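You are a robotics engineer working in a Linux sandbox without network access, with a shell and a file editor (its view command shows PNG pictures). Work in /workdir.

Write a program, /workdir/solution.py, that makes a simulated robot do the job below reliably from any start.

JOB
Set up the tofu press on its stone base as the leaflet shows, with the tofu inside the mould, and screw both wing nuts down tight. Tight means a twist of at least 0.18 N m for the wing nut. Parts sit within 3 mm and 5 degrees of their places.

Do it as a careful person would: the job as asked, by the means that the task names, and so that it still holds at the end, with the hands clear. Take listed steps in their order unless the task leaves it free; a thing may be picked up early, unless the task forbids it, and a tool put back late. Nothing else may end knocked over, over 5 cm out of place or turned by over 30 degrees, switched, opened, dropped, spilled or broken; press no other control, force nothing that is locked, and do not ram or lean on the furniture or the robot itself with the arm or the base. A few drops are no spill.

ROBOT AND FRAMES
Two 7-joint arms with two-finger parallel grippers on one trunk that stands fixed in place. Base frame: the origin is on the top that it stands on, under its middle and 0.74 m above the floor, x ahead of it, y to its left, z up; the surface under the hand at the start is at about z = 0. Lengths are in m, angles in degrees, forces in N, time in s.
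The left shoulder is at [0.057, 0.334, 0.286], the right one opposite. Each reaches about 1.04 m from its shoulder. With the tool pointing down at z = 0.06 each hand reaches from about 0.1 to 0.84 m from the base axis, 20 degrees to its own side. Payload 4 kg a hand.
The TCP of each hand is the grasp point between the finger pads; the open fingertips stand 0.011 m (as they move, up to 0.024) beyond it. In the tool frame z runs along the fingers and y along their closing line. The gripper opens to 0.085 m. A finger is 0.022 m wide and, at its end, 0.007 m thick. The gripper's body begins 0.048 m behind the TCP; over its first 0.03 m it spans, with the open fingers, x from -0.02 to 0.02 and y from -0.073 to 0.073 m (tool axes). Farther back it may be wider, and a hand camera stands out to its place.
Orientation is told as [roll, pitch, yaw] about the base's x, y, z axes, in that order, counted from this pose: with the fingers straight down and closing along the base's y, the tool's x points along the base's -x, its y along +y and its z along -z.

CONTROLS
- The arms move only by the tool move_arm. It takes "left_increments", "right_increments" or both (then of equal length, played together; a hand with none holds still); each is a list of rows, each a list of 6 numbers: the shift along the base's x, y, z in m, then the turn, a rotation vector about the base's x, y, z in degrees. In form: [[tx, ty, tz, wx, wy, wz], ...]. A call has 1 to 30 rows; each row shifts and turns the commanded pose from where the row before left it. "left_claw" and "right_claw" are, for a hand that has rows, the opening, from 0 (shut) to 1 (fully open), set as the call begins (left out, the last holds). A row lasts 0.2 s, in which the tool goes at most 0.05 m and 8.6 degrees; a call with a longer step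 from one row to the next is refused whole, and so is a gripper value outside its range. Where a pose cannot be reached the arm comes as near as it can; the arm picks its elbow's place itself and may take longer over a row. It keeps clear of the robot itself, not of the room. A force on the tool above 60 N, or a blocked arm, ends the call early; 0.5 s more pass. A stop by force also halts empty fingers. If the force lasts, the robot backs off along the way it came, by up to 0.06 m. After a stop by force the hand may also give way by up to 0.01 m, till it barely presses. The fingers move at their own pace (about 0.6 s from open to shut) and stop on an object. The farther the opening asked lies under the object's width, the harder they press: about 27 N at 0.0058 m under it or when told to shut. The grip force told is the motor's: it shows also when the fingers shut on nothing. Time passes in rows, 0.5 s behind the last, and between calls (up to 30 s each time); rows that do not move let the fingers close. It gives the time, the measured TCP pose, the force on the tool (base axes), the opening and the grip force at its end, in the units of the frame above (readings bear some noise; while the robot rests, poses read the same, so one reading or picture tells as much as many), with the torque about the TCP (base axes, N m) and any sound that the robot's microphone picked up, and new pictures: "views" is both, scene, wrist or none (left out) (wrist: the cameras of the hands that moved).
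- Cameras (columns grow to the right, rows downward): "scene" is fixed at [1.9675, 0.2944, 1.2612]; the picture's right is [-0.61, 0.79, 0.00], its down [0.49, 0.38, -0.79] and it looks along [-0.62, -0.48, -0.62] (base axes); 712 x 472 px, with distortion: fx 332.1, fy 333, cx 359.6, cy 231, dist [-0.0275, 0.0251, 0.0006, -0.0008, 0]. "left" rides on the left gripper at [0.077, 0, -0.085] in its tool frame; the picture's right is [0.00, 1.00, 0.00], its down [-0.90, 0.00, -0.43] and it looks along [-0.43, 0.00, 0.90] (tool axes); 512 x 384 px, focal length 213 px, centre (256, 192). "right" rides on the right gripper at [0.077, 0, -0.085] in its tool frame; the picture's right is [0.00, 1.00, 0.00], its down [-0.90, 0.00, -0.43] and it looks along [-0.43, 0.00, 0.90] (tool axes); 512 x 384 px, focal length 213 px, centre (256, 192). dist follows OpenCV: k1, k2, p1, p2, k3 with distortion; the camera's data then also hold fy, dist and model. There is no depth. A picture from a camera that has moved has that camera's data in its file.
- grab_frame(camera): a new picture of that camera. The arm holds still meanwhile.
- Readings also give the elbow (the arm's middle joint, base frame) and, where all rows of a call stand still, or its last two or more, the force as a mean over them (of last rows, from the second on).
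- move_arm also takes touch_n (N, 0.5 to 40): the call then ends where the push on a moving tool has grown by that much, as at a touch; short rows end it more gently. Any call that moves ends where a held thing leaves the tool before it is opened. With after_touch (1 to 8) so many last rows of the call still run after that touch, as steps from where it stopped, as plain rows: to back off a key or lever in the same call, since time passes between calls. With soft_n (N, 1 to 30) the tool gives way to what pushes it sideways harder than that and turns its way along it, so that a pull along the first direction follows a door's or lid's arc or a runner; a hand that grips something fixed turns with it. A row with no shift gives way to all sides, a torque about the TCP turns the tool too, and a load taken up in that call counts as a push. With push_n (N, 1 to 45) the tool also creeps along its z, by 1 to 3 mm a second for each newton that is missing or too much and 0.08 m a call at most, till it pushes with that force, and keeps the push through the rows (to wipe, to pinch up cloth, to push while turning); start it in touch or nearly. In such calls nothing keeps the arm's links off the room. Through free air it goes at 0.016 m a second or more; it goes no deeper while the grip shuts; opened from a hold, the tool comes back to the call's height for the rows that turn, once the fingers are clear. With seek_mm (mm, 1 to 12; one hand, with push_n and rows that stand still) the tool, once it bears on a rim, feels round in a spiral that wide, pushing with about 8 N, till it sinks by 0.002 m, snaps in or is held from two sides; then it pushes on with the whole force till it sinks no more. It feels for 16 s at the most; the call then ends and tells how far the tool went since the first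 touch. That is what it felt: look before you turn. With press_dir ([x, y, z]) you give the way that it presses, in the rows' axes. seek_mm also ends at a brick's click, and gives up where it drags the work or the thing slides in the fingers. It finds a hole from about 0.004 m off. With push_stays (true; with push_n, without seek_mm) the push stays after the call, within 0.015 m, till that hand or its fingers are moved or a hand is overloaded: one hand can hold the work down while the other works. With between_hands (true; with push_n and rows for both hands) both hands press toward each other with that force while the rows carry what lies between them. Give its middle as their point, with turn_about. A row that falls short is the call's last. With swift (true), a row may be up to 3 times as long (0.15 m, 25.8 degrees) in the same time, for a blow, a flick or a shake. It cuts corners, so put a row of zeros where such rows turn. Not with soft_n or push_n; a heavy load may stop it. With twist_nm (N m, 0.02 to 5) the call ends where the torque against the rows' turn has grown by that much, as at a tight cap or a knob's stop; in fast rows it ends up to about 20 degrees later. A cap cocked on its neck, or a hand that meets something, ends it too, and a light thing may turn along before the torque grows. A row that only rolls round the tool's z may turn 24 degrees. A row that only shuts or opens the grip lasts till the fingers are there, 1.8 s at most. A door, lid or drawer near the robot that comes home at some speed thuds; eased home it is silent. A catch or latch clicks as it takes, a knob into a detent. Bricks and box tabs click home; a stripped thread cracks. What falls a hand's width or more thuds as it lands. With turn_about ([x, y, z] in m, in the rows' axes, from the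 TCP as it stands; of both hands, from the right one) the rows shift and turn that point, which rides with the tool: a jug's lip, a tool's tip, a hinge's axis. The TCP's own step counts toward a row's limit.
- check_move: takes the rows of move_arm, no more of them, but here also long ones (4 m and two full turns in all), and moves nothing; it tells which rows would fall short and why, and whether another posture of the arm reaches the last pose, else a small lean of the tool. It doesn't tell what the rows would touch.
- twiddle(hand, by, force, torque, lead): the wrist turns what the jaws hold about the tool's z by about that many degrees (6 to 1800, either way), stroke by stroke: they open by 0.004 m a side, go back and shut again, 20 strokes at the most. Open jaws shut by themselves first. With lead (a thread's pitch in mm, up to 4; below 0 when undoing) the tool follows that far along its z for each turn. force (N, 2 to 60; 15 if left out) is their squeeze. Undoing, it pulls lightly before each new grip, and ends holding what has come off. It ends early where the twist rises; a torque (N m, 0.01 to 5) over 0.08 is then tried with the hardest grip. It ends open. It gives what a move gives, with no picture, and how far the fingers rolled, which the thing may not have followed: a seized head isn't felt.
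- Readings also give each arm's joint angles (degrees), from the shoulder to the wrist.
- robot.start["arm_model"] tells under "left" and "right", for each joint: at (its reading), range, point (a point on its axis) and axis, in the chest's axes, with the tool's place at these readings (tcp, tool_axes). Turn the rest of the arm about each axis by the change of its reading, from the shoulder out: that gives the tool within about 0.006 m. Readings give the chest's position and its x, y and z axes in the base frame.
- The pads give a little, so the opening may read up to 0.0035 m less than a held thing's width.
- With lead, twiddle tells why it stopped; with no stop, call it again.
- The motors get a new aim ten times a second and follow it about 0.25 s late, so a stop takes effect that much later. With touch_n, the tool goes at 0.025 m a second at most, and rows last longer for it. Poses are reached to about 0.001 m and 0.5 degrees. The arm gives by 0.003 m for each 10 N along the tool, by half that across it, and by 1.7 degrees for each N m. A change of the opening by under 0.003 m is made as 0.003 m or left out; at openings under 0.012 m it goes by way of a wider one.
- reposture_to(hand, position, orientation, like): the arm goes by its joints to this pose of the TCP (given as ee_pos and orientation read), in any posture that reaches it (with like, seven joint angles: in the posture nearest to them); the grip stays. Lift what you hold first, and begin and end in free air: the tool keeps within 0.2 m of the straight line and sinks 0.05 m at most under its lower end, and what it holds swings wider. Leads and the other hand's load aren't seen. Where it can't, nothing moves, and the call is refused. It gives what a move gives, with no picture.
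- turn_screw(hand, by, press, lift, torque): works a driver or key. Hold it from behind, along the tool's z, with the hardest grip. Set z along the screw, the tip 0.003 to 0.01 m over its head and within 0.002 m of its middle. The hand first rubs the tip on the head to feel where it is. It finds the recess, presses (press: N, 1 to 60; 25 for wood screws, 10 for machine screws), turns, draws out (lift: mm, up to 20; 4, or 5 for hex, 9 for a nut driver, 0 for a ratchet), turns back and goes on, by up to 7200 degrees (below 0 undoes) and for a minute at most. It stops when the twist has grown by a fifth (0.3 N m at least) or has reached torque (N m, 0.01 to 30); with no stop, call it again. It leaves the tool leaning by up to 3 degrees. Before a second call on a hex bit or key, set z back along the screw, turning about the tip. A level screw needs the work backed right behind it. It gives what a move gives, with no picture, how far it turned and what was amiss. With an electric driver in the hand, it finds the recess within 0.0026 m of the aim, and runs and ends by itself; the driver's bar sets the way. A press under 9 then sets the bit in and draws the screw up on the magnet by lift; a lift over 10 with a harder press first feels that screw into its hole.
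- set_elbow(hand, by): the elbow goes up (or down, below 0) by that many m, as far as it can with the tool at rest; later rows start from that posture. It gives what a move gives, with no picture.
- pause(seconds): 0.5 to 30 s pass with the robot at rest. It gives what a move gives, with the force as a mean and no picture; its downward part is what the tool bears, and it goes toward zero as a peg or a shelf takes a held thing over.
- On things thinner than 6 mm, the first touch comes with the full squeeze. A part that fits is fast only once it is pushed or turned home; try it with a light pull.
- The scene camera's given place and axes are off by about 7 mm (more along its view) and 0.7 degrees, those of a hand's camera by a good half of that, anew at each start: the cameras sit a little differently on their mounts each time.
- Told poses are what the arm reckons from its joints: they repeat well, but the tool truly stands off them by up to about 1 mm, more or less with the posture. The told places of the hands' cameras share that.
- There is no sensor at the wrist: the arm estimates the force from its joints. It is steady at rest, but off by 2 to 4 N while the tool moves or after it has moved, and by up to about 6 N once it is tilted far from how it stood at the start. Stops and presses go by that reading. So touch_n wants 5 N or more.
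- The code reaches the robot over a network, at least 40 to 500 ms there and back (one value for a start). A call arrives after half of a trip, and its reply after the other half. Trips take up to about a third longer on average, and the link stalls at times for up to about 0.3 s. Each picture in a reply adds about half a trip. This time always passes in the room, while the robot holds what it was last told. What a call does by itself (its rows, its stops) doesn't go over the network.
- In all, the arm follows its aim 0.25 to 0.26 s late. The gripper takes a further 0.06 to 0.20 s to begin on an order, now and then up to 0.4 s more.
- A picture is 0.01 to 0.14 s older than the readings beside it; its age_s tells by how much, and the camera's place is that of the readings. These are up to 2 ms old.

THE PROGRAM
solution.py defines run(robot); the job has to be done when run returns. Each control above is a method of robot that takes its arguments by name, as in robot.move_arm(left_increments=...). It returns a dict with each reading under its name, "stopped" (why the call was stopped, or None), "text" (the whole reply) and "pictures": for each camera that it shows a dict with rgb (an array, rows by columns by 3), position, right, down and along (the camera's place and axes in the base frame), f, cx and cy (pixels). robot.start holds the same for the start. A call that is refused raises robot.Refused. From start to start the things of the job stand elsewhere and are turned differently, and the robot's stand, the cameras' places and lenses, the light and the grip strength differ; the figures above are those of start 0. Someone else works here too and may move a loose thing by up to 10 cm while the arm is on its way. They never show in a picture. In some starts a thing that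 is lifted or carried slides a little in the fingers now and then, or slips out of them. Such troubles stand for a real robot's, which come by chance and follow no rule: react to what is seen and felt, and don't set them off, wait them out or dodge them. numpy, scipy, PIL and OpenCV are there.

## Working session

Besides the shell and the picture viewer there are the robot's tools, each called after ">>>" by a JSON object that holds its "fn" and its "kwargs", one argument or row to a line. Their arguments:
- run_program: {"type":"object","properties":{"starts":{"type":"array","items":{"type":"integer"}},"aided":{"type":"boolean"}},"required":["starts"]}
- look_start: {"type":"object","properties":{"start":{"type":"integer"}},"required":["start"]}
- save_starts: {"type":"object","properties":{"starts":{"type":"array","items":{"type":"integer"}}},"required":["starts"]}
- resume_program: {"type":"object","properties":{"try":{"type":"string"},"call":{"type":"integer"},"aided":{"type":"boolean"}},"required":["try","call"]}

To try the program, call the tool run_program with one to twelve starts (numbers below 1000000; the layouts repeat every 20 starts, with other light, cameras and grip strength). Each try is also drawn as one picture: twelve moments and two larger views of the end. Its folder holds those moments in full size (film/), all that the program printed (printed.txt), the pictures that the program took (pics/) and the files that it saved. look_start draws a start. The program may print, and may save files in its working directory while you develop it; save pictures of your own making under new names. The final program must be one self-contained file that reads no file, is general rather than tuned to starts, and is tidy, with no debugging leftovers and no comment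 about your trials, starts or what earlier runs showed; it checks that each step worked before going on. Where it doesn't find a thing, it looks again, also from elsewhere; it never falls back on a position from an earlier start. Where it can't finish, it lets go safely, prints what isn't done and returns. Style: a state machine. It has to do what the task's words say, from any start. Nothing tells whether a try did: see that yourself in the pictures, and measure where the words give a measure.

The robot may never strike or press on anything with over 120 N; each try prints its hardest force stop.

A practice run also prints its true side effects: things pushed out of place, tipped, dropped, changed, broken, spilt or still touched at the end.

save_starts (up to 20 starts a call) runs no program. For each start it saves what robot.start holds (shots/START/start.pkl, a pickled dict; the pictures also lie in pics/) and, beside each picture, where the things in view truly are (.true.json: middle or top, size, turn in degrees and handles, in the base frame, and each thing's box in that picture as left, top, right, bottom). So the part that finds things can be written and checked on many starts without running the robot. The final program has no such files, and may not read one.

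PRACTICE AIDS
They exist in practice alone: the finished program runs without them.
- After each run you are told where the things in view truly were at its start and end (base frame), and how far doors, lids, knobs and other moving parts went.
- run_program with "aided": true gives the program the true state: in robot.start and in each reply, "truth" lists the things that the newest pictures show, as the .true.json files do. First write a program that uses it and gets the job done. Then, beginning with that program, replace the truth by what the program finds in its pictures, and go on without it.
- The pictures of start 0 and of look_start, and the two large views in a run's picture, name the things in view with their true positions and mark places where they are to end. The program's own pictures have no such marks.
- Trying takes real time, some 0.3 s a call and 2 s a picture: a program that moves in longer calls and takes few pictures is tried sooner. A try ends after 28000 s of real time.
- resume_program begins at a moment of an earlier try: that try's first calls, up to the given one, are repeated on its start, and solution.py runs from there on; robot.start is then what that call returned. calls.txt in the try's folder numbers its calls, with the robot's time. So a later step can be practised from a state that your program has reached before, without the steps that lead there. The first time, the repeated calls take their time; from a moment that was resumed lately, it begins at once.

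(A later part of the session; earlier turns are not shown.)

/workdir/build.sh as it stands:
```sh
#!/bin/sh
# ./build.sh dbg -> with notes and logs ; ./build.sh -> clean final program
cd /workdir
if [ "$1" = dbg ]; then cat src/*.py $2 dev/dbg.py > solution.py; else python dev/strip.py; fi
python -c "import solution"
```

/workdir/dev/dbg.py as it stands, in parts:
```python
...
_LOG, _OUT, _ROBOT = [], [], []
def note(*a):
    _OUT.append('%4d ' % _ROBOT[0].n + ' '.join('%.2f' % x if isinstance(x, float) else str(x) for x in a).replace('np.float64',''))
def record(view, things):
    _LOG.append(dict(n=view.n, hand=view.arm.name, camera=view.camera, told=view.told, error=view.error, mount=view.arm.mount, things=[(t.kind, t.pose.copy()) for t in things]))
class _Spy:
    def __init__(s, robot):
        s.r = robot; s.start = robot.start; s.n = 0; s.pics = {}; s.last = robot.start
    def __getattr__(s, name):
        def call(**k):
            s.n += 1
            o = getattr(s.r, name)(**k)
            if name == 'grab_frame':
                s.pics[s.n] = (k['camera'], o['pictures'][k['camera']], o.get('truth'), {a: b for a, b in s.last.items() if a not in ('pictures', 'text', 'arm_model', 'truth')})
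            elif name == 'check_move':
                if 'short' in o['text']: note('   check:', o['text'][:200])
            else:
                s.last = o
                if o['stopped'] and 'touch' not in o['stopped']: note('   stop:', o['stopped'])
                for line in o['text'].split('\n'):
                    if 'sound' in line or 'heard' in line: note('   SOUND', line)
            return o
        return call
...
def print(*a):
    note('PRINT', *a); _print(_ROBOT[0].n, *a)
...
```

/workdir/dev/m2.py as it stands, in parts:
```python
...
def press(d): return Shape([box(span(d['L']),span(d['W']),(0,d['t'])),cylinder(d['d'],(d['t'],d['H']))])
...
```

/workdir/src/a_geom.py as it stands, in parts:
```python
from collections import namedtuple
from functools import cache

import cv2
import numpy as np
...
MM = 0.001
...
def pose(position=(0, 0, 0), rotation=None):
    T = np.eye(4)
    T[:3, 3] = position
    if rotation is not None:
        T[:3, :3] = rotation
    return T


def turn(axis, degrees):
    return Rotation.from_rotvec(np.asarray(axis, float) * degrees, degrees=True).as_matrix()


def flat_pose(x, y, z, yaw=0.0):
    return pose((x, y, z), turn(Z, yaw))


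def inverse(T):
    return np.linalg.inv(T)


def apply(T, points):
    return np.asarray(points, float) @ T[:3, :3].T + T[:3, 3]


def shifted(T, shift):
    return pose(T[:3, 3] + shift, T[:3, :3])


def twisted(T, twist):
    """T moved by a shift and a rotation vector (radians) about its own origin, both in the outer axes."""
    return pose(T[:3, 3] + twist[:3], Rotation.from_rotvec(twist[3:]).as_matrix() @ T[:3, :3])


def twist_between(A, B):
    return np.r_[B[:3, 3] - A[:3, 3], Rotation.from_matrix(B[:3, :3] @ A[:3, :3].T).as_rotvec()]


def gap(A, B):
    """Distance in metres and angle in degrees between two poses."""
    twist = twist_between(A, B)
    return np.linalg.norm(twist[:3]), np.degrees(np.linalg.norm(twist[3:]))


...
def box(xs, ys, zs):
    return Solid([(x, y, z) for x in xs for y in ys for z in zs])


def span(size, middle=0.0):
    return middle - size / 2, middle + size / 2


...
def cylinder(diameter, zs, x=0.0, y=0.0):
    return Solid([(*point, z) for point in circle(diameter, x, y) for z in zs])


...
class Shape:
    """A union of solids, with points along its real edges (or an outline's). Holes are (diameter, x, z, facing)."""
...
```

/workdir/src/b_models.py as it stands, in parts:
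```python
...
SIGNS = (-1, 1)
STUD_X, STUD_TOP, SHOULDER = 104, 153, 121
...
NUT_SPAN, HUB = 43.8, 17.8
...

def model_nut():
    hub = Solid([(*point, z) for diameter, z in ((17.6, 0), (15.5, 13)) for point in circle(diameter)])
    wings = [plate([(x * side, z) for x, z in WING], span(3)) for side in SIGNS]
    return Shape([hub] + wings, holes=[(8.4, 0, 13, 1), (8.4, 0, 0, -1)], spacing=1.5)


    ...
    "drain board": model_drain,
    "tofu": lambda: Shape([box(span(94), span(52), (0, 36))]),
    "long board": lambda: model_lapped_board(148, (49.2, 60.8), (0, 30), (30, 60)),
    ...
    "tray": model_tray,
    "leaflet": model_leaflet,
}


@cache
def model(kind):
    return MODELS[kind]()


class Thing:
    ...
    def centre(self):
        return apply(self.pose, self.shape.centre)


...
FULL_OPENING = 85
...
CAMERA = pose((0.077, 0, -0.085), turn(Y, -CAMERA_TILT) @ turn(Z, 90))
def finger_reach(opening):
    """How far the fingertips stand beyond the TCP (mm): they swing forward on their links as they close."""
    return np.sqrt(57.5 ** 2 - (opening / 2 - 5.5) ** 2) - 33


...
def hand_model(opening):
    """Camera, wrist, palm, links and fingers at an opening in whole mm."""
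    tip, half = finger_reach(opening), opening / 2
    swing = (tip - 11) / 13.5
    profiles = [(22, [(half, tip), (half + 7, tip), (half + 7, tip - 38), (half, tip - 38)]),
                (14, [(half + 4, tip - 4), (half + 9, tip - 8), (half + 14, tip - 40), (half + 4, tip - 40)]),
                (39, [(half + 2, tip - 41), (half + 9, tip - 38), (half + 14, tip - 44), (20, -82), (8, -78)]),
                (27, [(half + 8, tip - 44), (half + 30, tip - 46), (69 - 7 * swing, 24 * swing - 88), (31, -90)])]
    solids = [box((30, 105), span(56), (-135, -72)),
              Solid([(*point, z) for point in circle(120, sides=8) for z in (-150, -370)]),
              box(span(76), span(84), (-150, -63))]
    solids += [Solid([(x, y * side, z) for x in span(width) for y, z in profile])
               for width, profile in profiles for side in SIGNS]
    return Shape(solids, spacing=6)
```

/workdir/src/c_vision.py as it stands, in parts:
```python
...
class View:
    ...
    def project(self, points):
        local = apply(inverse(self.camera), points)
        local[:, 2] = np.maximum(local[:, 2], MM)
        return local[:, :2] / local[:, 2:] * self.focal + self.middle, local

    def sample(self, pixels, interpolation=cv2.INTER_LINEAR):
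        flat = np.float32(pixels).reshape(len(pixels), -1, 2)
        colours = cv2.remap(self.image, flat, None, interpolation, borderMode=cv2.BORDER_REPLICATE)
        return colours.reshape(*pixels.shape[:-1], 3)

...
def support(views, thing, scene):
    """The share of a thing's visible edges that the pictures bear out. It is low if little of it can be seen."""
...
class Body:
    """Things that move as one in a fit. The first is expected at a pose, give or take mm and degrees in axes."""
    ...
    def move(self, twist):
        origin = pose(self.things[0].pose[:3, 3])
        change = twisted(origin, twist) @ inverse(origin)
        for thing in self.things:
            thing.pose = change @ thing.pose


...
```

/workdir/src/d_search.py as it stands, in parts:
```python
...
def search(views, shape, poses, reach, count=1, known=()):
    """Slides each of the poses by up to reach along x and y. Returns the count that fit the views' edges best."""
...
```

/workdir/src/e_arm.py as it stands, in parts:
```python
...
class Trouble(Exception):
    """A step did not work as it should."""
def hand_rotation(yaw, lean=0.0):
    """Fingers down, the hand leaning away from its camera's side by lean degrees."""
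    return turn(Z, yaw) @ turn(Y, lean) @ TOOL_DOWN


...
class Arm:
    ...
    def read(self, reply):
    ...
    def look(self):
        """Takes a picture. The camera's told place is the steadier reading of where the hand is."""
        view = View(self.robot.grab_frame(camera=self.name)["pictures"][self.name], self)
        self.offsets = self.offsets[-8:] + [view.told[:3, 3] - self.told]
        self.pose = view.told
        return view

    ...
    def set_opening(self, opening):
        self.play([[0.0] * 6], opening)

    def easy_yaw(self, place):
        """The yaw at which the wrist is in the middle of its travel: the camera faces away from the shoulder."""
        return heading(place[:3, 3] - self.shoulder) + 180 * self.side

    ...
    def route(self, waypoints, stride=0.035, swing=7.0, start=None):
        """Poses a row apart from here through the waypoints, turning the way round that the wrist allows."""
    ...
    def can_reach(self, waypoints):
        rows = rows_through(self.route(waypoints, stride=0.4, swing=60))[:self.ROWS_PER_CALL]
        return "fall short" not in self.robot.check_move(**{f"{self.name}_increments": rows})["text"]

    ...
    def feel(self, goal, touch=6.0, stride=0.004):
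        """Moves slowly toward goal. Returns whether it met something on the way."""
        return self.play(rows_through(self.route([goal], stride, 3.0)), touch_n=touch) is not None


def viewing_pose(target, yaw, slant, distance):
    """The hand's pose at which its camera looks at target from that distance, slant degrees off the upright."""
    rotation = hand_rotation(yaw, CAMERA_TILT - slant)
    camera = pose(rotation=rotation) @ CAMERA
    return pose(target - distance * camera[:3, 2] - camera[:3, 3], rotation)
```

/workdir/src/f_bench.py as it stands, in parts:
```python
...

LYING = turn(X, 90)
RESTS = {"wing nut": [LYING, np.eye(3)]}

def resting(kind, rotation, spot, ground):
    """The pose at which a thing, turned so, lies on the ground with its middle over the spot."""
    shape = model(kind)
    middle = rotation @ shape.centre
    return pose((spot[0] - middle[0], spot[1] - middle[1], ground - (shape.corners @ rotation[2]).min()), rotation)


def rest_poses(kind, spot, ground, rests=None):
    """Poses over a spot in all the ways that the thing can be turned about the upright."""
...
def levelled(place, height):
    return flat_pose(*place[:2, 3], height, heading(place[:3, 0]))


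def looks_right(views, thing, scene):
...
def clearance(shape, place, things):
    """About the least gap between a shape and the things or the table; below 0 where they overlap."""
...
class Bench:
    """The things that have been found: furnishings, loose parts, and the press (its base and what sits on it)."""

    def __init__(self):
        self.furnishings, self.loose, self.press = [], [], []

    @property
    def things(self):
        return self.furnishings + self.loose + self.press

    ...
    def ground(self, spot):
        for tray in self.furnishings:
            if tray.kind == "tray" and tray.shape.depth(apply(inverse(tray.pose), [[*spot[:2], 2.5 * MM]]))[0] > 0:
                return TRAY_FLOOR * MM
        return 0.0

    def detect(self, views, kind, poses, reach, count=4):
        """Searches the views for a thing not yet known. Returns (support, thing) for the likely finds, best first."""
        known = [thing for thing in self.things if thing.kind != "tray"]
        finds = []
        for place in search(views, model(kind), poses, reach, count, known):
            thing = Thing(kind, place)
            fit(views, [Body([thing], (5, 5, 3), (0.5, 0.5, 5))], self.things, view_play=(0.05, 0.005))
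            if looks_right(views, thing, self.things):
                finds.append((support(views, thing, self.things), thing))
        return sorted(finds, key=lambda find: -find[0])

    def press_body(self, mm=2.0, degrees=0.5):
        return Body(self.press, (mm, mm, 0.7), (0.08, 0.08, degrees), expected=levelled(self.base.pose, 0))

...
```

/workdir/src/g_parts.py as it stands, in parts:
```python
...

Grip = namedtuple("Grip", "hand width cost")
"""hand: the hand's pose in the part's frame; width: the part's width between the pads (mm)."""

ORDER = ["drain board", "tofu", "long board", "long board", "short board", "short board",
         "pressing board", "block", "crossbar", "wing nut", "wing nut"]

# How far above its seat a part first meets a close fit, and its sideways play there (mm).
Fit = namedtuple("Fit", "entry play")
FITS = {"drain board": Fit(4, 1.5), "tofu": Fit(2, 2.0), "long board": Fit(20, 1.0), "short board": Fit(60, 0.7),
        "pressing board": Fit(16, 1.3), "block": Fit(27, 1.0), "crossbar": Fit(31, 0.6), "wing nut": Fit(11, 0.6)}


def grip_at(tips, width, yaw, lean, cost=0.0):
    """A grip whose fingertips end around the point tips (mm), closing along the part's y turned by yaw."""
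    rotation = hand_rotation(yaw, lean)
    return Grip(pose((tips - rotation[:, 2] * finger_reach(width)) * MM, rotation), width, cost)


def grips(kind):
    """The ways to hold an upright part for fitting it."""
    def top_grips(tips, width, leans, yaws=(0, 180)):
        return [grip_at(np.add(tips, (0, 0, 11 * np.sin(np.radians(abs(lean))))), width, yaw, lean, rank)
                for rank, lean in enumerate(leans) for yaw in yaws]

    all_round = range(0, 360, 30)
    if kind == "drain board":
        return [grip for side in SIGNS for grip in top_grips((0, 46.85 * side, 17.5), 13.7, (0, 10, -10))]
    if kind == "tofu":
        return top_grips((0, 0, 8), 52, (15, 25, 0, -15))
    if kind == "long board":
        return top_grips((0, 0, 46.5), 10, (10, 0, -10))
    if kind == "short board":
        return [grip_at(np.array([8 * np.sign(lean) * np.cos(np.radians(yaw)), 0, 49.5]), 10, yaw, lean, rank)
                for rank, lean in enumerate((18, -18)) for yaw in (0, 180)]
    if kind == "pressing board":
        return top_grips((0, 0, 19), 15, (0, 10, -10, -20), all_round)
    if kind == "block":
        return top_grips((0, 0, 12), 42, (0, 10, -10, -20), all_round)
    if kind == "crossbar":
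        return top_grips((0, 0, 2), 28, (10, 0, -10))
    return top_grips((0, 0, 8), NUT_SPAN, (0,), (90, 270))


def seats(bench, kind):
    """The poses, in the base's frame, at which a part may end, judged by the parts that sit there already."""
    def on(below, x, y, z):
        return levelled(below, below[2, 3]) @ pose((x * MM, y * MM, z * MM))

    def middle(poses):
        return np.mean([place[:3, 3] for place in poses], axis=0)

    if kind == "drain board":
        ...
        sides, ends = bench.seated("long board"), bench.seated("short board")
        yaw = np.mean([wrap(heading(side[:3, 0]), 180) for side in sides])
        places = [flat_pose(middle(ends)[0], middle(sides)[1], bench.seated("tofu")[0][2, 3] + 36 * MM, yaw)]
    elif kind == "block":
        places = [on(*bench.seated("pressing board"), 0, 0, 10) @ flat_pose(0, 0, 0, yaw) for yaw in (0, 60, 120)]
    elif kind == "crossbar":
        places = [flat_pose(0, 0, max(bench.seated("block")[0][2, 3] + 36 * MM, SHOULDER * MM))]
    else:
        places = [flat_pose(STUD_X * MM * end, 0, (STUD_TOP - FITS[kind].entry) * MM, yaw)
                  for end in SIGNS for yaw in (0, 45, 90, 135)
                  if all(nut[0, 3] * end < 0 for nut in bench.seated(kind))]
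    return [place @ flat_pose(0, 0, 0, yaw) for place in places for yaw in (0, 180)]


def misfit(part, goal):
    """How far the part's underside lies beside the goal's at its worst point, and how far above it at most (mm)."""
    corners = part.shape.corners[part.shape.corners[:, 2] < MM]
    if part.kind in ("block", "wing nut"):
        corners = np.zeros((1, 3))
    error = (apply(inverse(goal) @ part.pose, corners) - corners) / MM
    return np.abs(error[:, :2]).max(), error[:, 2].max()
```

View /workdir/v/s.png

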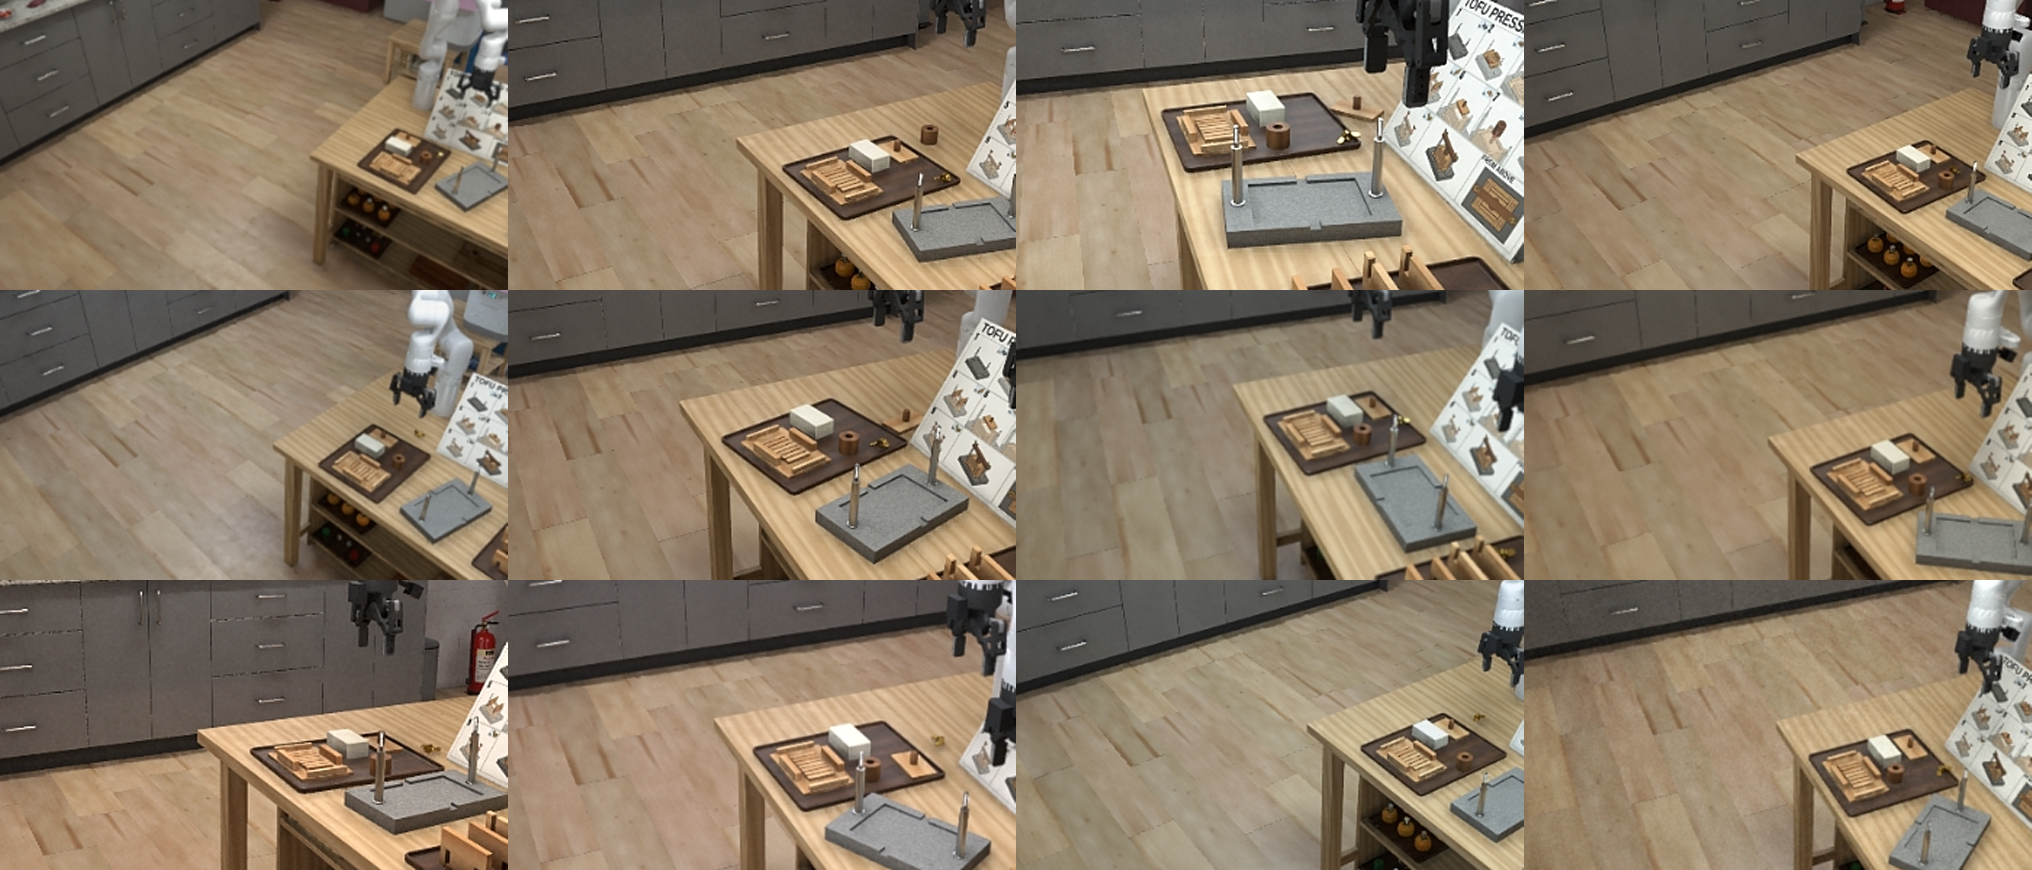

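```bash
cd /workdir && python - <<'EOF'
s=open('src/b_models.py').read()
s=s.replace("""def model_nut():""","""@cache
def model_tofu(width=52):
    return Shape([box(span(93.4), span(width - 0.6), (0, 35.5))])


def model_nut():""")
s=s.replace("""    "tofu": lambda: Shape([box(span(94), span(52), (0, 36))]),""","""    "tofu": model_tofu,""")
s=s.replace("""    "leaflet": model_leaflet,
""","""    "leaflet": model_leaflet,
    "rack": lambda: Shape([box(span(110), span(30), (0, 13))], spacing=10),
    "surroundings": lambda: Shape([box(span(900), span(400), (0, 80))], spacing=30),
""")
s=s.replace("""              box(span(76), span(84), (-150, -63))]""","""              box(span(76), span(84), (-150, -76)),
              box(span(32), span(84), (-78, -50))]""")
s=s.replace("(14, [(half + 4, tip - 4), (half + 9, tip - 8), (half + 14, tip - 40), (half + 4, tip - 40)]),","(14, [(half + 4, tip - 3), (half + 11, tip - 6), (half + 14, tip - 40), (half + 4, tip - 40)]),")
open('src/b_models.py','w').write(s)

s=open('src/f_bench.py').read()
s=s.replace("""        self.furnishings, self.loose, self.press = [], [], []
""","""        self.furnishings, self.loose, self.press = [], [], []
        self.keep_out = []
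""")
s=s.replace('''"""The things that have been found: furnishings, loose parts, and the press (its base and what sits on it)."""''',
'''"""What has been found: furnishings, loose parts, the press (its base and what sits on it), places to avoid."""''')
s=s.replace("""    def detect(self""","""    def is_free(self, shape, place, margin, ignoring):
        things = [thing for thing in self.things + self.keep_out if thing is not ignoring]
        return clearance(shape, place, things) > margin * MM

    def detect(self""")
open('src/f_bench.py','w').write(s)

s=open('src/g_parts.py').read()
a=s.index('Grip = namedtuple'); b=s.index('def seats(')
s=s[:a]+'''ORDER = ["drain board", "tofu", "long board", "long board", "short board", "short board",
         "pressing board", "block", "crossbar", "wing nut", "wing nut"]

# gates: the heights above its seat at which a part enters a close fit; play: its sideways room there (mm).
Fit = namedtuple("Fit", "gates play")
FITS = {"drain board": Fit((6,), 1.5), "tofu": Fit((1,), 1.5), "long board": Fit((20, 12, 8), 1.0),
        "short board": Fit((60, 30), 0.7), "pressing board": Fit((16,), 1.3), "block": Fit((27,), 1.0),
        "crossbar": Fit((32,), 0.6), "wing nut": Fit((11,), 0.6)}
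SETTING_DOWN = Fit((1,), 3.0)

# hand: the hand's pose in the part's frame; width: the part's width between the pads (mm).
Grip = namedtuple("Grip", "hand width cost")
TOFU_SQUEEZED = 45.5


def grip_at(tips, width, rotation, cost):
    """A grip with the middle of the fingertips at tips (mm)."""
    return Grip(pose((tips - rotation[:, 2] * finger_reach(width)) * MM, rotation), width, cost)


def top_grips(tips, width, leans, yaws=(0, 180), frame=np.eye(3), cost=0):
    """Grips from above (in a turned frame), best lean first, whose lowest corner is as deep as tips."""
    return [grip_at(np.add(tips, frame[:, 2] * 11 * np.sin(np.radians(abs(lean)))), width,
                    frame @ hand_rotation(yaw, lean), cost + rank)
            for rank, lean in enumerate(leans) for yaw in yaws]


def nut_grips():
    """By the wing tips: from above if it stands, from a side if it lies. To shift it, also along its axis."""
    found = top_grips((0, 0, 8), NUT_SPAN, (0, 12, -12), (90, 270))
    for side in SIGNS:
        lying = turn(X, -90 * side)
        for rank, lean in enumerate((-25, -15, -35, -5, 15)):
            found += top_grips((0, -6.3 * side, 14 + lean / 12), NUT_SPAN, (lean,), (90 * side,), lying, rank)
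        for rank, (offset, depth) in enumerate(((0, 4.5), (3, 4.5), (-3, 4.5), (0, 1))):
            found += [grip_at(lying @ turn(Y, roll) @ (offset, 0, -depth) + (0, 0, 9.7), 19.4,
                              lying @ turn(Y, roll) @ hand_rotation(yaw), 5 + rank + abs(roll) / 20)
                      for roll in (0, 19, -19, 35, -35) for yaw in (0, 180)]
    return found


@cache
def grips(kind):
    all_round = range(0, 360, 30)
    if kind == "drain board":
        return [grip for side in SIGNS for grip in top_grips((0, 46.85 * side, 17.5), 13.7, (0, 10, -10))]
    if kind == "tofu":
        return top_grips((0, 0, 8), 52, (10, 20, 0, -15))
    if kind == "long board":
        return top_grips((0, 0, 46.5), 10, (5, 12, -5, -12))
    if kind == "short board":
        return [grip for yaw, end in ((0, 1), (180, -1)) for rank, lean in enumerate((18, -18))
                for grip in top_grips((8 * end * np.sign(lean), 0, 46), 10, (lean,), (yaw,), cost=3 * rank)]
    if kind == "pressing board":
        return top_grips((0, 0, 19), 15, (0, 10, -10, 20, -20), all_round)
    if kind == "block":
        return top_grips((0, 0, 12), 42, (0, 10, -10, 20, -20), all_round)
    if kind == "crossbar":
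        return top_grips((0, 0, 2), 28, (18, 10, 0))
    return nut_grips()


'''+s[b:]
s=s.replace("(STUD_TOP - FITS[kind].entry) * MM, yaw)\n                  for end in SIGNS for yaw in (0, 45, 90, 135)","(STUD_TOP - FITS[kind].gates[0]) * MM, yaw)\n                  for end in SIGNS for yaw in range(0, 180, 20)")
s=s.replace('''    corners = part.shape.corners[part.shape.corners[:, 2] < MM]
    if part.kind in ("block", "wing nut"):
        corners = np.zeros((1, 3))
    error = (apply(inverse(goal) @ part.pose, corners) - corners) / MM
''','''    heights = part.shape.corners @ goal[2, :3]
    corners = part.shape.corners[heights < heights.min() + MM]
    if part.kind in ("block", "wing nut"):
        corners = np.zeros((1, 3))
    error = (apply(part.pose, corners) - apply(goal, corners)) / MM
''').replace("return np.abs(error[:, :2]).max(), error[:, 2].max()","return np.linalg.norm(error[:, :2], axis=1).max(), error[:, 2].max()")
open('src/g_parts.py','w').write(s)
EOF
cat > src/h_job.py <<'EOF'


# ---------------------------------------------------------------- choosing grips and ways

Move = namedtuple("Move", "arm grip goal is_seat")


class Planner:
    """Finds grips and ways for an arm and a part, such that the joints are at ease and nothing is hit."""

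    def __init__(self, bench, arm, part):
        self.bench, self.arm, self.part = bench, arm, part

    def is_clear(self, place, opening, margin, hold=None):
        """Whether the hand at a pose, and the part if it is held, stay margin mm off all else."""
        held = None if hold is None else self.part
        return (self.bench.is_free(hand_model(round(opening)), place, margin, held)
                and (held is None or self.bench.is_free(held.shape, place @ hold, margin, held)))

    def way(self, start, goal, opening, hold=None):
        """Waypoints up from start, across at the lowest clear height, and down to goal."""
        for height in np.arange(max(start[2, 3], goal[2, 3]), 0.5, 0.02):
            ends = [shifted(place, Z * (height - place[2, 3])) for place in (start, goal)]
            if all(self.is_clear(place, opening, 12, hold)
                   for place in self.arm.route(ends[1:], stride=0.025, swing=15, start=ends[0])):
                return [*ends, goal]
        raise Trouble("there is no clear way for the hand")

    def strain(self, grip, place, lift):
        """A cost for the joints of lowering the part to a pose by lift mm; infinite if they cannot."""
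        slack = min(self.arm.slack(shifted(place @ grip.hand, rise * MM * Z)) for rise in (0, lift))
        return 100 / slack if slack > 4 else np.inf

    def has_room(self, grip, place, lift):
        hand = hand_model(round(grip.width + 9))
        return all(self.bench.is_free(hand, shifted(place @ grip.hand, rise * MM * Z), 0.8, self.part)
                   for rise in np.linspace(0, lift, 4))

    def best_move(self, start, goals, lift):
        """The best (grip, goal) that takes the part from start to one of the goals, or None."""
        options = []
        for grip in grips(self.part.kind):
            at_start = grip.cost + self.strain(grip, start, 50)
            if at_start < np.inf and (start @ grip.hand)[2, 2] < -0.5:
                options += [(at_start + self.strain(grip, goal, lift) + gap(start, goal)[1] / 90, grip, goal)
                            for goal in goals]
        room = {}
        for cost, grip, goal in sorted(options, key=lambda option: option[0]):
            if cost < np.inf:
                if id(grip) not in room:
                    room[id(grip)] = self.has_room(grip, start, 45)
                if room[id(grip)] and self.has_room(grip, goal, lift):
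                    return grip, goal
        return None

    def fitting(self, start):
        base, kind = self.bench.base.pose, self.part.kind
        return self.best_move(start, [base @ seat for seat in seats(self.bench, kind)], FITS[kind].gates[0] + 30)

    def spare_spots(self):
        """Level spots within easy reach where nothing else is near."""
        probe = Shape([cylinder(2000 * self.part.shape.radius + 50, (2, 10))], spacing=10)
        spots = [(x, y * self.arm.side) for x in np.arange(0.34, 0.56, 0.02) for y in np.arange(0.14, 0.42, 0.02)]
        spots.sort(key=lambda spot: np.hypot(spot[0] - 0.46, abs(spot[1]) - 0.26))
        free = (spot for spot in spots
                if self.bench.is_free(probe, pose((*spot, self.bench.ground(spot))), 0, self.part))
        return list(islice(free, 0, 30, 10))

    def shifting(self):
        """A (grip, pose) that sets the part down such that it can be fitted from there, or None."""
        kind = self.part.kind
        for spot in self.spare_spots():
            places = [resting(kind, turn(Z, yaw) @ rest, spot, self.bench.ground(spot))
                      for rest in RESTS.get(kind, [np.eye(3)])[:1] for yaw in range(0, 360, 30)]
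            found = self.best_move(self.part.pose, [place for place in places if self.fitting(place)], 40)
            if found:
                return found
        return None


# ---------------------------------------------------------------- the job, as a state machine

class Job:
    """Each state is a method that does one thing, checks it, and returns the next state."""

    PATIENCE = 14
    SIDES = {"right": ["drain board", "tofu", "pressing board", "block", "wing nut"],
             "left": ["crossbar", "long board", "long board", "short board", "short board", "wing nut"]}

    def __init__(self, robot):
        self.robot = robot
        self.arms = [Arm(robot, "right"), Arm(robot, "left")]
        self.arm = self.arms[1]
        self.uncalibrated = list(self.arms)
        self.bench = Bench()
        self.todo = list(ORDER)
        self.part = self.move = self.hold = None
        self.holds = []
        self.troubles = self.surveys = self.attempts = 0

    def run(self):
        state = self.get_bearings
        while state:
            try:
                note(state.__name__, self.todo[:1])
                state = state()
            except (Trouble, self.robot.Refused) as trouble:
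                print(f"{self.todo[0]}: {trouble}")
                self.troubles += 1
                state = self.recover if self.troubles <= self.PATIENCE else None

    # ------------------------------------------------------------ moving about

    @property
    def planner(self):
        return Planner(self.bench, self.arm, self.part)

    def travel(self, goal, opening=None):
        waypoints = self.planner.way(self.arm.pose, goal, opening or self.arm.opening, self.hold)
        if not self.arm.can_reach(waypoints):
            raise Trouble(f"the {self.arm.name} arm cannot reach its goal")
        self.arm.go(*waypoints, opening=opening, stride=0.035 if self.hold is None else 0.02)

    def use(self, arm):
        if arm is not self.arm:
            self.park()
        self.arm = arm

    def park(self):
        self.travel(pose((0.40, 0.46 * self.arm.side, 0.30), hand_rotation(90 * self.arm.side)), FULL_OPENING)

    def look_at(self, target, distance, angles):
        """Pictures of a target, each from about a (turn from the easiest yaw, slant) that the hand can take."""
        views = []
        for swing, slant in angles:
            yaw = self.arm.easy_yaw(pose(target)) - self.arm.side * swing
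            options = (viewing_pose(target, yaw + dy, slant + ds, distance + dd)
                       for dd in (0, 0.04, 0.08) for dy in (0, 25, -25, 50, -50) for ds in (0, 12, 24, -12))
            for place in options:
                if self.arm.slack(place) > 10 and self.planner.is_clear(place, FULL_OPENING, 17):
                    self.travel(place, FULL_OPENING)
                    views.append(self.arm.look())
                    break
        if not views:
            raise Trouble("the hand finds no place to look from")
        return views

    def overview(self):
        """Pictures of the table on the side of the arm, from other places each time."""
        arm, views = self.arm, []
        nudge = np.array([(0, 0), (0, 0), (0.05, -0.06), (-0.02, 0.06), (0.04, 0.03)][self.surveys % 5])
        self.surveys += 1
        for spot, yaw in (((0.52, 0.28), 35), ((0.44, 0.20), 90), ((0.44, 0.28), 140)):
            x, y = spot + nudge
            self.travel(viewing_pose(np.array([x, y * arm.side, 0]), yaw * arm.side, 18, 0.44), FULL_OPENING)
            views.append(arm.look())
        return views

    # ------------------------------------------------------------ states: finding things

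    def get_bearings(self):
        """Finds the base and the things on one side, and learns how that side's camera sits on its hand."""
        bench, arm = self.bench, self.uncalibrated[0]
        self.use(arm)
        views = self.overview()
        finds = [find for view in views
                 for find in Bench().detect([view], "base", rest_poses("base", (0.52, 0), 0), 0.2, 2)]
        share, base = max(finds, key=lambda find: find[0], default=(0, None))
        note("base", share)
        if share < 0.5:
            raise Trouble("the stone base was not found")
        bench.press = [base]
        self.calibrate()
        self.uncalibrated.pop(0)
        for kind, poses, reach in (("leaflet", [flat_pose(0.2, 0, 0, yaw) for yaw in range(70, 111, 2)], 0.16),
                                   ("tray", rest_poses("tray", (0.48, 0.29 * arm.side), 0), 0.2)):
            if kind == "tray" or all(thing.kind != kind for thing in bench.furnishings):
                finds = bench.detect(views, kind, poses, reach, 6)
                note(kind, [round(f[0], 2) for f in finds], finds[0][1].centre * 1000 if finds else "")
                bench.furnishings += [thing for share, thing in finds[:1] if share > 0.45]
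        self.take_stock(views)
        edge = max([0.2] + [thing.centre[1] * arm.side + 0.075 for thing in bench.loose]
                   + [thing.centre[1] * arm.side + 0.16 for thing in bench.furnishings])
        bench.keep_out += [Thing("surroundings", pose((0.4, (edge + 0.2) * arm.side, 0)))]
        bench.keep_out += [Thing("rack", part.pose @ pose((x, 0, 5 * MM - part.pose[2, 3])))
                           for part in bench.loose if arm.name == "left" and part.kind in RACKS
                           for x in RACKS[part.kind]]
        return self.next_part

    def calibrate(self):
        """Looks at the base from all round, and finds the camera mount with which the pictures agree."""
        arm, base = self.arm, self.bench.base
        views = self.look_at(base.pose[:3, 3] + 0.05 * Z, 0.30, ((-100, 25), (-35, 15), (35, 40), (100, 5), (60, 15)))
        for view in views:
            poses = [levelled(base.pose, 0) @ flat_pose(0, 0, 0, swing) for swing in (-2, 0, 2)]
            view.error[:3] = base.pose[:3, 3] - search([view], base.shape, poses, 0.03)[0][:3, 3]
        body = Body([base], (30, 30, 0.7), (0.05, 0.05, 10), expected=levelled(base.pose, 0))
        fit(views, [body], [], reaches=(7, 6, 5, 4, 3, 3), view_play=(6, 0.5))
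        fit(views, [body], [], reaches=(3, 3, 2, 2, 2, 2), calibrate=arm)
        note("cal", [round(support([view], base, []), 2) for view in views], twist_between(CAMERA, arm.mount) * 1000)
        if len(views) < 3 or min(support([view], base, []) for view in views) < 0.5:
            arm.mount = CAMERA
            raise Trouble(f"the pictures of the {arm.name} camera do not agree")
        arm.outline_margin = 1.5 * MM
        arm.grey = np.median(np.vstack([view.sample(view.project(apply(base.pose, base.shape.core[:16]))[0])
                                        for view in views]), axis=0)

    def take_stock(self, views, wanted=()):
        """Finds the loose parts that are still to be fitted on this arm's side."""
        bench, side = self.bench, self.arm.side
        bench.loose = [part for part in bench.loose if part.pose[1, 3] * side < 0]
        for kind in self.SIDES[self.arm.name] + list(wanted):
            if sum(part.kind == kind for part in bench.loose) < self.todo.count(kind):
                poses = rest_poses(kind, (0.46, 0.27 * side), (13 if kind == "crossbar" else 3) * MM)
                finds = bench.detect(views, kind, poses, 0.27)
                note(kind, [round(f[0], 2) for f in finds], finds[0][1].centre * 1000 if finds else "")
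                bench.loose += [part for share, part in finds[:1] if share > 0.42]

    def next_part(self):
        if self.uncalibrated:
            return self.get_bearings
        if not self.todo:
            return self.finish
        known = [part for part in self.bench.loose if part.kind == self.todo[0]]
        if not known:
            return self.look_around
        self.part = max(known, key=lambda part: (part is self.part, part.pose[1, 3] * self.arm.side > 0))
        self.use(self.arms[int(self.part.pose[1, 3] > 0)])
        return self.examine

    def look_around(self):
        """Searches both sides of the table for the next part."""
        kind = self.todo[0]
        for arm in sorted(self.arms, key=lambda arm: (kind not in self.SIDES[arm.name], arm is not self.arm)):
            self.use(arm)
            self.take_stock(self.overview(), [kind])
            if any(part.kind == kind for part in self.bench.loose):
                return self.next_part
        raise Trouble("it is nowhere to be seen")

    def examine(self):
        """Takes a close look at the part from two sides."""
        part, bench = self.part, self.bench
        views = self.look_at(part.centre, 0.14 + 0.6 * part.shape.radius, ((50, 22), (-50, 22)))
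        swings = [turn(Z, swing) for swing in (0, -3, 3)]
        if part.kind == "wing nut":
            swings = [turn(Z, swing) @ turn(part.pose[:3, 2], roll) for swing in range(-16, 17, 8)
                      for roll in (0, -19, 19)]
        poses = [pose(part.pose[:3, 3], swing @ part.pose[:3, :3]) for swing in swings]
        part.pose = search(views, part.shape, poses, 0.015)[0]
        spread = 8 if part.kind == "wing nut" else 2
        fit(views, [Body([part], (5, 5, 4), (spread, spread, 5))], bench.things, reaches=(5, 4, 4, 3, 2, 2))
        share = support(views, part, bench.things)
        note("examine", share, part.pose[:3, 3] * 1000, part.pose[2, :3], TRUTH(views[-1], part))
        for view in views:
            record(view, bench.things)
        if share > 0.55 and looks_right(views, part, bench.things):
            return self.plan
        bench.loose.remove(part)
        finds = bench.detect(views, part.kind, rest_poses(part.kind, part.centre, 3 * MM), 0.13)
        note("nearby", [round(f[0], 2) for f in finds])
        bench.loose += [thing for share, thing in finds[:1] if share > 0.45]
        raise Trouble("it is not where it was seen")

    # ------------------------------------------------------------ states: fitting a part

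    def plan(self):
        """Chooses how to take the part to its seat or, if no grip will do, to a spot where one will."""
        for is_seat in (True, False):
            planner = self.planner
            found = planner.fitting(self.part.pose) if is_seat else planner.shifting()
            if found:
                grip, goal = found
                self.move = Move(self.arm, grip, inverse(self.bench.base.pose) @ goal, is_seat)
                note("plan", is_seat, grip.cost, self.arm.slack(self.part.pose @ grip.hand), self.arm.slack(goal @ grip.hand))
                return self.pick
        raise Trouble("no grip is free")

    def pick(self):
        """Looks once more from just above, then grips the part and lifts it."""
        part, arm, grip = self.part, self.arm, self.move.grip
        self.travel(shifted(part.pose @ grip.hand, 0.06 * Z), grip.width + 9)
        view = arm.look()
        fit([view], [Body([part], (2, 2, 0.5), (0.3, 0.3, 2))], self.bench.things, view_play=(0.01, 0.001))
        share = support([view], part, self.bench.things)
        record(view, self.bench.things)
        if share < 0.5:
            raise Trouble("it is no longer where it was seen")
        goal = part.pose @ grip.hand
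        arm.go(shifted(goal, 0.035 * Z), stride=0.015)
        for rise in (4 * MM, 0):
            if arm.feel(shifted(goal, rise * Z)) and gap(arm.pose, goal)[0] > 2.5 * MM:
                raise Trouble("the fingers met something")
        arm.set_opening(TOFU_SQUEEZED if part.kind == "tofu" else 0)
        note("pick", share, twist_between(goal, arm.pose)[:3] * 1000, arm.opening, arm.squeeze)
        if not self.is_gripping():
            raise Trouble("the fingers did not close on it")
        astray = twist_between(np.eye(4), inverse(arm.look().hand) @ goal) * (1, 0, 1, 0, 1, 0)
        self.hold = twisted(np.eye(4), astray) @ inverse(grip.hand)
        self.holds = [self.hold]
        self.attempts = 0
        arm.go(shifted(arm.pose, 0.02 * Z), stride=0.006)
        self.watch(press=False)
        return self.carry

    def is_gripping(self):
        return abs(self.arm.opening - self.move.grip.width) < (9 if self.part.kind == "tofu" else 5)

    def watch(self, press=True):
        """Measures in a new picture how the part sits in the hand, and where the press is."""
        part, bench, arm = self.part, self.bench, self.arm
        view = arm.look()
        if not self.is_gripping():
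            raise Trouble("it slipped out of the fingers")
        if part.kind == "tofu":
            part.shape = model_tofu(round(arm.opening))
        part.pose = view.hand @ self.hold
        bodies = [Body([part], (1, 1, 0.7), (1.5, 1, 2), axes=view.hand[:3, :3])] + [bench.press_body()] * press
        fit([view], bodies, bench.things, reaches=(4, 3, 3, 2, 2), view_play=(0.01, 0.001))
        self.holds.append(inverse(view.hand) @ part.pose)
        change = twist_between(self.hold, self.holds[-1])
        self.hold = twisted(self.hold, np.median([twist_between(self.hold, hold) for hold in self.holds[-5:]], axis=0))
        part.pose = view.hand @ self.hold
        error = twist_between(self.move.goal, inverse(bench.base.pose) @ part.pose)
        note("  watch", support([view], part, bench.things), support([view], bench.base, bench.things), "chg",
             change[:3] * 1000, np.degrees(change[3:]), "err", error[:3] * 1000, np.degrees(error[3:]), "F", arm.force[2], TRUTH(view, part))
        record(view, bench.things)
        return misfit(part, bench.base.pose @ self.move.goal)

    def hand_for(self, height):
        """The hand's pose that brings the part so many mm above its goal."""
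        return self.bench.base.pose @ shifted(self.move.goal, height * MM * Z) @ inverse(self.hold)

    @property
    def fit(self):
        return FITS[self.part.kind] if self.move.is_seat else SETTING_DOWN

    def carry(self):
        self.travel(self.hand_for(self.fit.gates[0] + 16))
        return self.lower

    def lower(self):
        """Steers the part down by sight, in small steps wherever it is about to enter a close fit."""
        arm, (gates, play) = self.arm, self.fit
        aside, height = self.watch(self.move.is_seat)
        hovers = 0
        while height > 0.5:
            gate = max([gate for gate in gates if gate < height + 0.5], default=-9)
            lined_up = aside < play * (0.55 + 0.05 * hovers)
            if height - gate > 10:
                goal = self.hand_for(max(gate + 7, -1.5))
            elif height - gate > 3.2 or (height > gate and not lined_up):
                goal = self.hand_for(max(height - 2.7, gate + 1.5))
                hovers += height - gate < 3.2
            else:
                goal = shifted(arm.pose, min(gate - 2.5 - height, -2.5) * MM * Z)
            touched = arm.feel(goal, touch=5)
            aside, height = self.watch(self.move.is_seat)
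            if touched and height > 2:
                note("BLOCKED", height)
                return self.try_again
            if touched:
                break
        return self.release

    def try_again(self):
        self.attempts += 1
        if self.attempts > 8:
            raise Trouble("it does not go home")
        self.arm.go(shifted(self.arm.pose, 8 * MM * Z), stride=0.004)
        return self.lower

    def release(self):
        arm = self.arm
        arm.set_opening(self.move.grip.width + 7)
        self.hold = None
        self.part.shape = model(self.part.kind)
        arm.go(shifted(arm.pose, 0.055 * Z), stride=0.01)
        return self.inspect if self.move.is_seat else self.examine

    def inspect(self):
        """Checks from two sides that the part sits where it should."""
        part, bench, seat = self.part, self.bench, self.move.goal
        views = self.look_at(part.centre, 0.15 + 0.6 * part.shape.radius, ((-45, 22), (45, 22)))
        fit(views, [Body([part], 3, 3), bench.press_body()], bench.things)
        error = twist_between(seat, inverse(bench.base.pose) @ part.pose)
        note("INSPECT", part.kind, support(views, part, bench.things), error[:3] * 1000, np.degrees(error[3:]), TRUTH(views[-1], part))
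        aside, height = misfit(part, bench.base.pose @ seat)
        for view in views:
            record(view, bench.things)
        if support(views, part, bench.things) < 0.4 or aside > 2.5 or abs(height) > 2.5:
            raise Trouble("it does not sit in its place")
        seen = inverse(bench.base.pose) @ part.pose
        part.pose = bench.base.pose @ levelled(seen, seat[2, 3])
        fit(views, [Body([part], (2, 2, 0.1), (0.05, 0.05, 2)), bench.press_body()], bench.things, reaches=(2, 2, 2))
        bench.loose.remove(part)
        bench.press.append(part)
        self.todo.pop(0)
        return self.next_part

    # ------------------------------------------------------------ states: trouble, and the end

    def recover(self):
        arm = self.arm
        if self.hold is not None and self.is_gripping():
            if self.attempts > 8:
                return None
            arm.go(shifted(arm.pose, 0.01 * Z), stride=0.005)
            return self.carry
        self.hold = None
        if self.part:
            self.part.shape = model(self.part.kind)
        if arm.opening < FULL_OPENING - 2 and self.move:
            arm.set_opening(self.move.grip.width + 9)
            arm.go(shifted(arm.pose, 0.05 * Z), stride=0.012)
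        return self.next_part

    def finish(self):
        self.park()


def run(robot):
    Job(robot).run()
EOF
python - <<'EOF'
s=open('/workdir/src/a_geom.py').read()
s=s.replace("from functools import cache\n","from functools import cache\nfrom itertools import islice\n")
open('/workdir/src/a_geom.py','w').write(s)
s=open('/workdir/src/f_bench.py').read()
s=s.replace("LYING = turn(X, 90)\n",'RACKS = {"long board": (0,), "short board": (0,), "crossbar": (-0.065, 0.065)}\nLYING = turn(X, 90)\n')
open('/workdir/src/f_bench.py','w').write(s)
s=open('/workdir/dev/dbg.py').read()
s=s.replace("class _Spy:",'''_NAMES={'stone press base':'base','drain board':'drain board','block of tofu':'tofu','pressing board':'pressing board','round pressure block':'block','press crossbar':'crossbar','long mould board':'long board','short mould board':'short board','wing nut':'wing nut'}
def TRUTH(view, part):
    T = [t for t in (_ROBOT[0].pics[view.n][2] or []) if _NAMES.get(t['name']) == part.kind]
    if not T: return ''
    t = min(T, key=lambda t: np.linalg.norm(t['centre'] - part.centre))
    return 'T%s/%d' % (np.int32(np.round((t['centre'] - part.centre) * 1000)), t['tilt'])
class _Spy:''').replace("s.r = robot;","s.r = robot; s.Refused = robot.Refused;").replace("'touch' not in o['stopped']","'as much as was asked' not in o['stopped']")
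open('/workdir/dev/dbg.py','w').write(s)
EOF
./build.sh dbg
```

```text
(no output)
```

>>> {"fn": "run_program", "kwargs": {
  "starts": [0],
  "aided": true
}}

```text
start 0: the program ran to its end; ended at 1196 s after 877 calls; force stops 0; side effects: none; picture: runs/017_start0/film.png
truly, at the start (base frame, m): stone press base middle [0.471, 0.059, 0.076], turned -20.0 degrees; drain board middle [0.558, -0.219, 0.019], turned 88.0 degrees; block of tofu middle [0.444, -0.264, 0.023], turned 88.0 degrees; pressing board middle [0.363, -0.261, 0.024], turned 88.0 degrees; round pressure block middle [0.446, -0.144, 0.023], turned 88.0 degrees; press crossbar middle [0.474, 0.45, 0.02], turned -180.0 degrees; long mould board middle [0.489, 0.33, 0.035], turned 90.0 degrees; short mould board middle [0.589, 0.33, 0.035], turned 90.0 degrees; long mould board middle [0.439, 0.33, 0.035], turned 90.0 degrees; short mould board middle [0.539, 0.33, 0.035], turned 90.0 degrees; wing nut middle [0.378, -0.115, 0.014], turned 25.0 degrees; wing nut middle [0.342, 0.364, 0.014], turned -170.0 degrees; tofu press leaflet middle [0.184, -0.015, 0.133], turned 93.0 degrees; mould board tray middle [0.474, 0.365, 0.009], turned 90.0 degrees; tofu tray middle [0.478, -0.216, 0.007], turned 88.0 degrees
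truly, at the end (base frame, m): stone press base middle [0.471, 0.059, 0.076], turned -20.0 degrees; drain board middle [0.471, 0.06, 0.036], turned -20.0 degrees; pressing board middle [0.47, 0.059, 0.093], turned 160.0 degrees; round pressure block middle [0.47, 0.058, 0.102], turned 72.0 degrees; press crossbar middle [0.471, 0.059, 0.128], turned 159.0 degrees; long mould board middle [0.458, 0.027, 0.06], turned 160.0 degrees; short mould board middle [0.522, 0.041, 0.06], turned 70.0 degrees; long mould board middle [0.482, 0.092, 0.06], turned 160.0 degrees; short mould board middle [0.419, 0.078, 0.06], turned 70.0 degrees; wing nut middle [0.454, -0.262, 0.014], turned 60.0 degrees; wing nut middle [0.499, 0.179, 0.009], turned -180.0 degrees; tofu tray middle [0.478, -0.216, 0.007], turned 88.0 degrees; mould board tray middle [0.474, 0.365, 0.009], turned 90.0 degrees; tofu press leaflet middle [0.184, -0.015, 0.133], turned 93.0 degrees; patchwork cloth middle [0.27, 0.633, 0.024], its own corners [[0.267, 0.645, 0.006], [0.3, 0.749, 0.006], [0.241, 0.596, 0.031], [0.301, 0.58, 0.014]], 15% lying open; flat bamboo basket middle [0.295, 0.645, 0.018], turned 90.0 degrees
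503 wing nut: it is not where it was seen
598 wing nut: it is not where it was seen
614 wing nut: it is not where it was seen
630 wing nut: it is not where it was seen
646 wing nut: it is not where it was seen
662 wing nut: it is not where it was seen
678 wing nut: it is not where it was seen
694 wing nut: it is not where it was seen
717 wing nut: the fingers did not close on it
786 wing nut: it is no longer where it was seen
794 wing nut: it is not where it was seen
829 wing nut: it is not where it was seen
845 wing nut: it is not where it was seen
861 wing nut: it is not where it was seen
877 wing nut: it is not where it was seen
```

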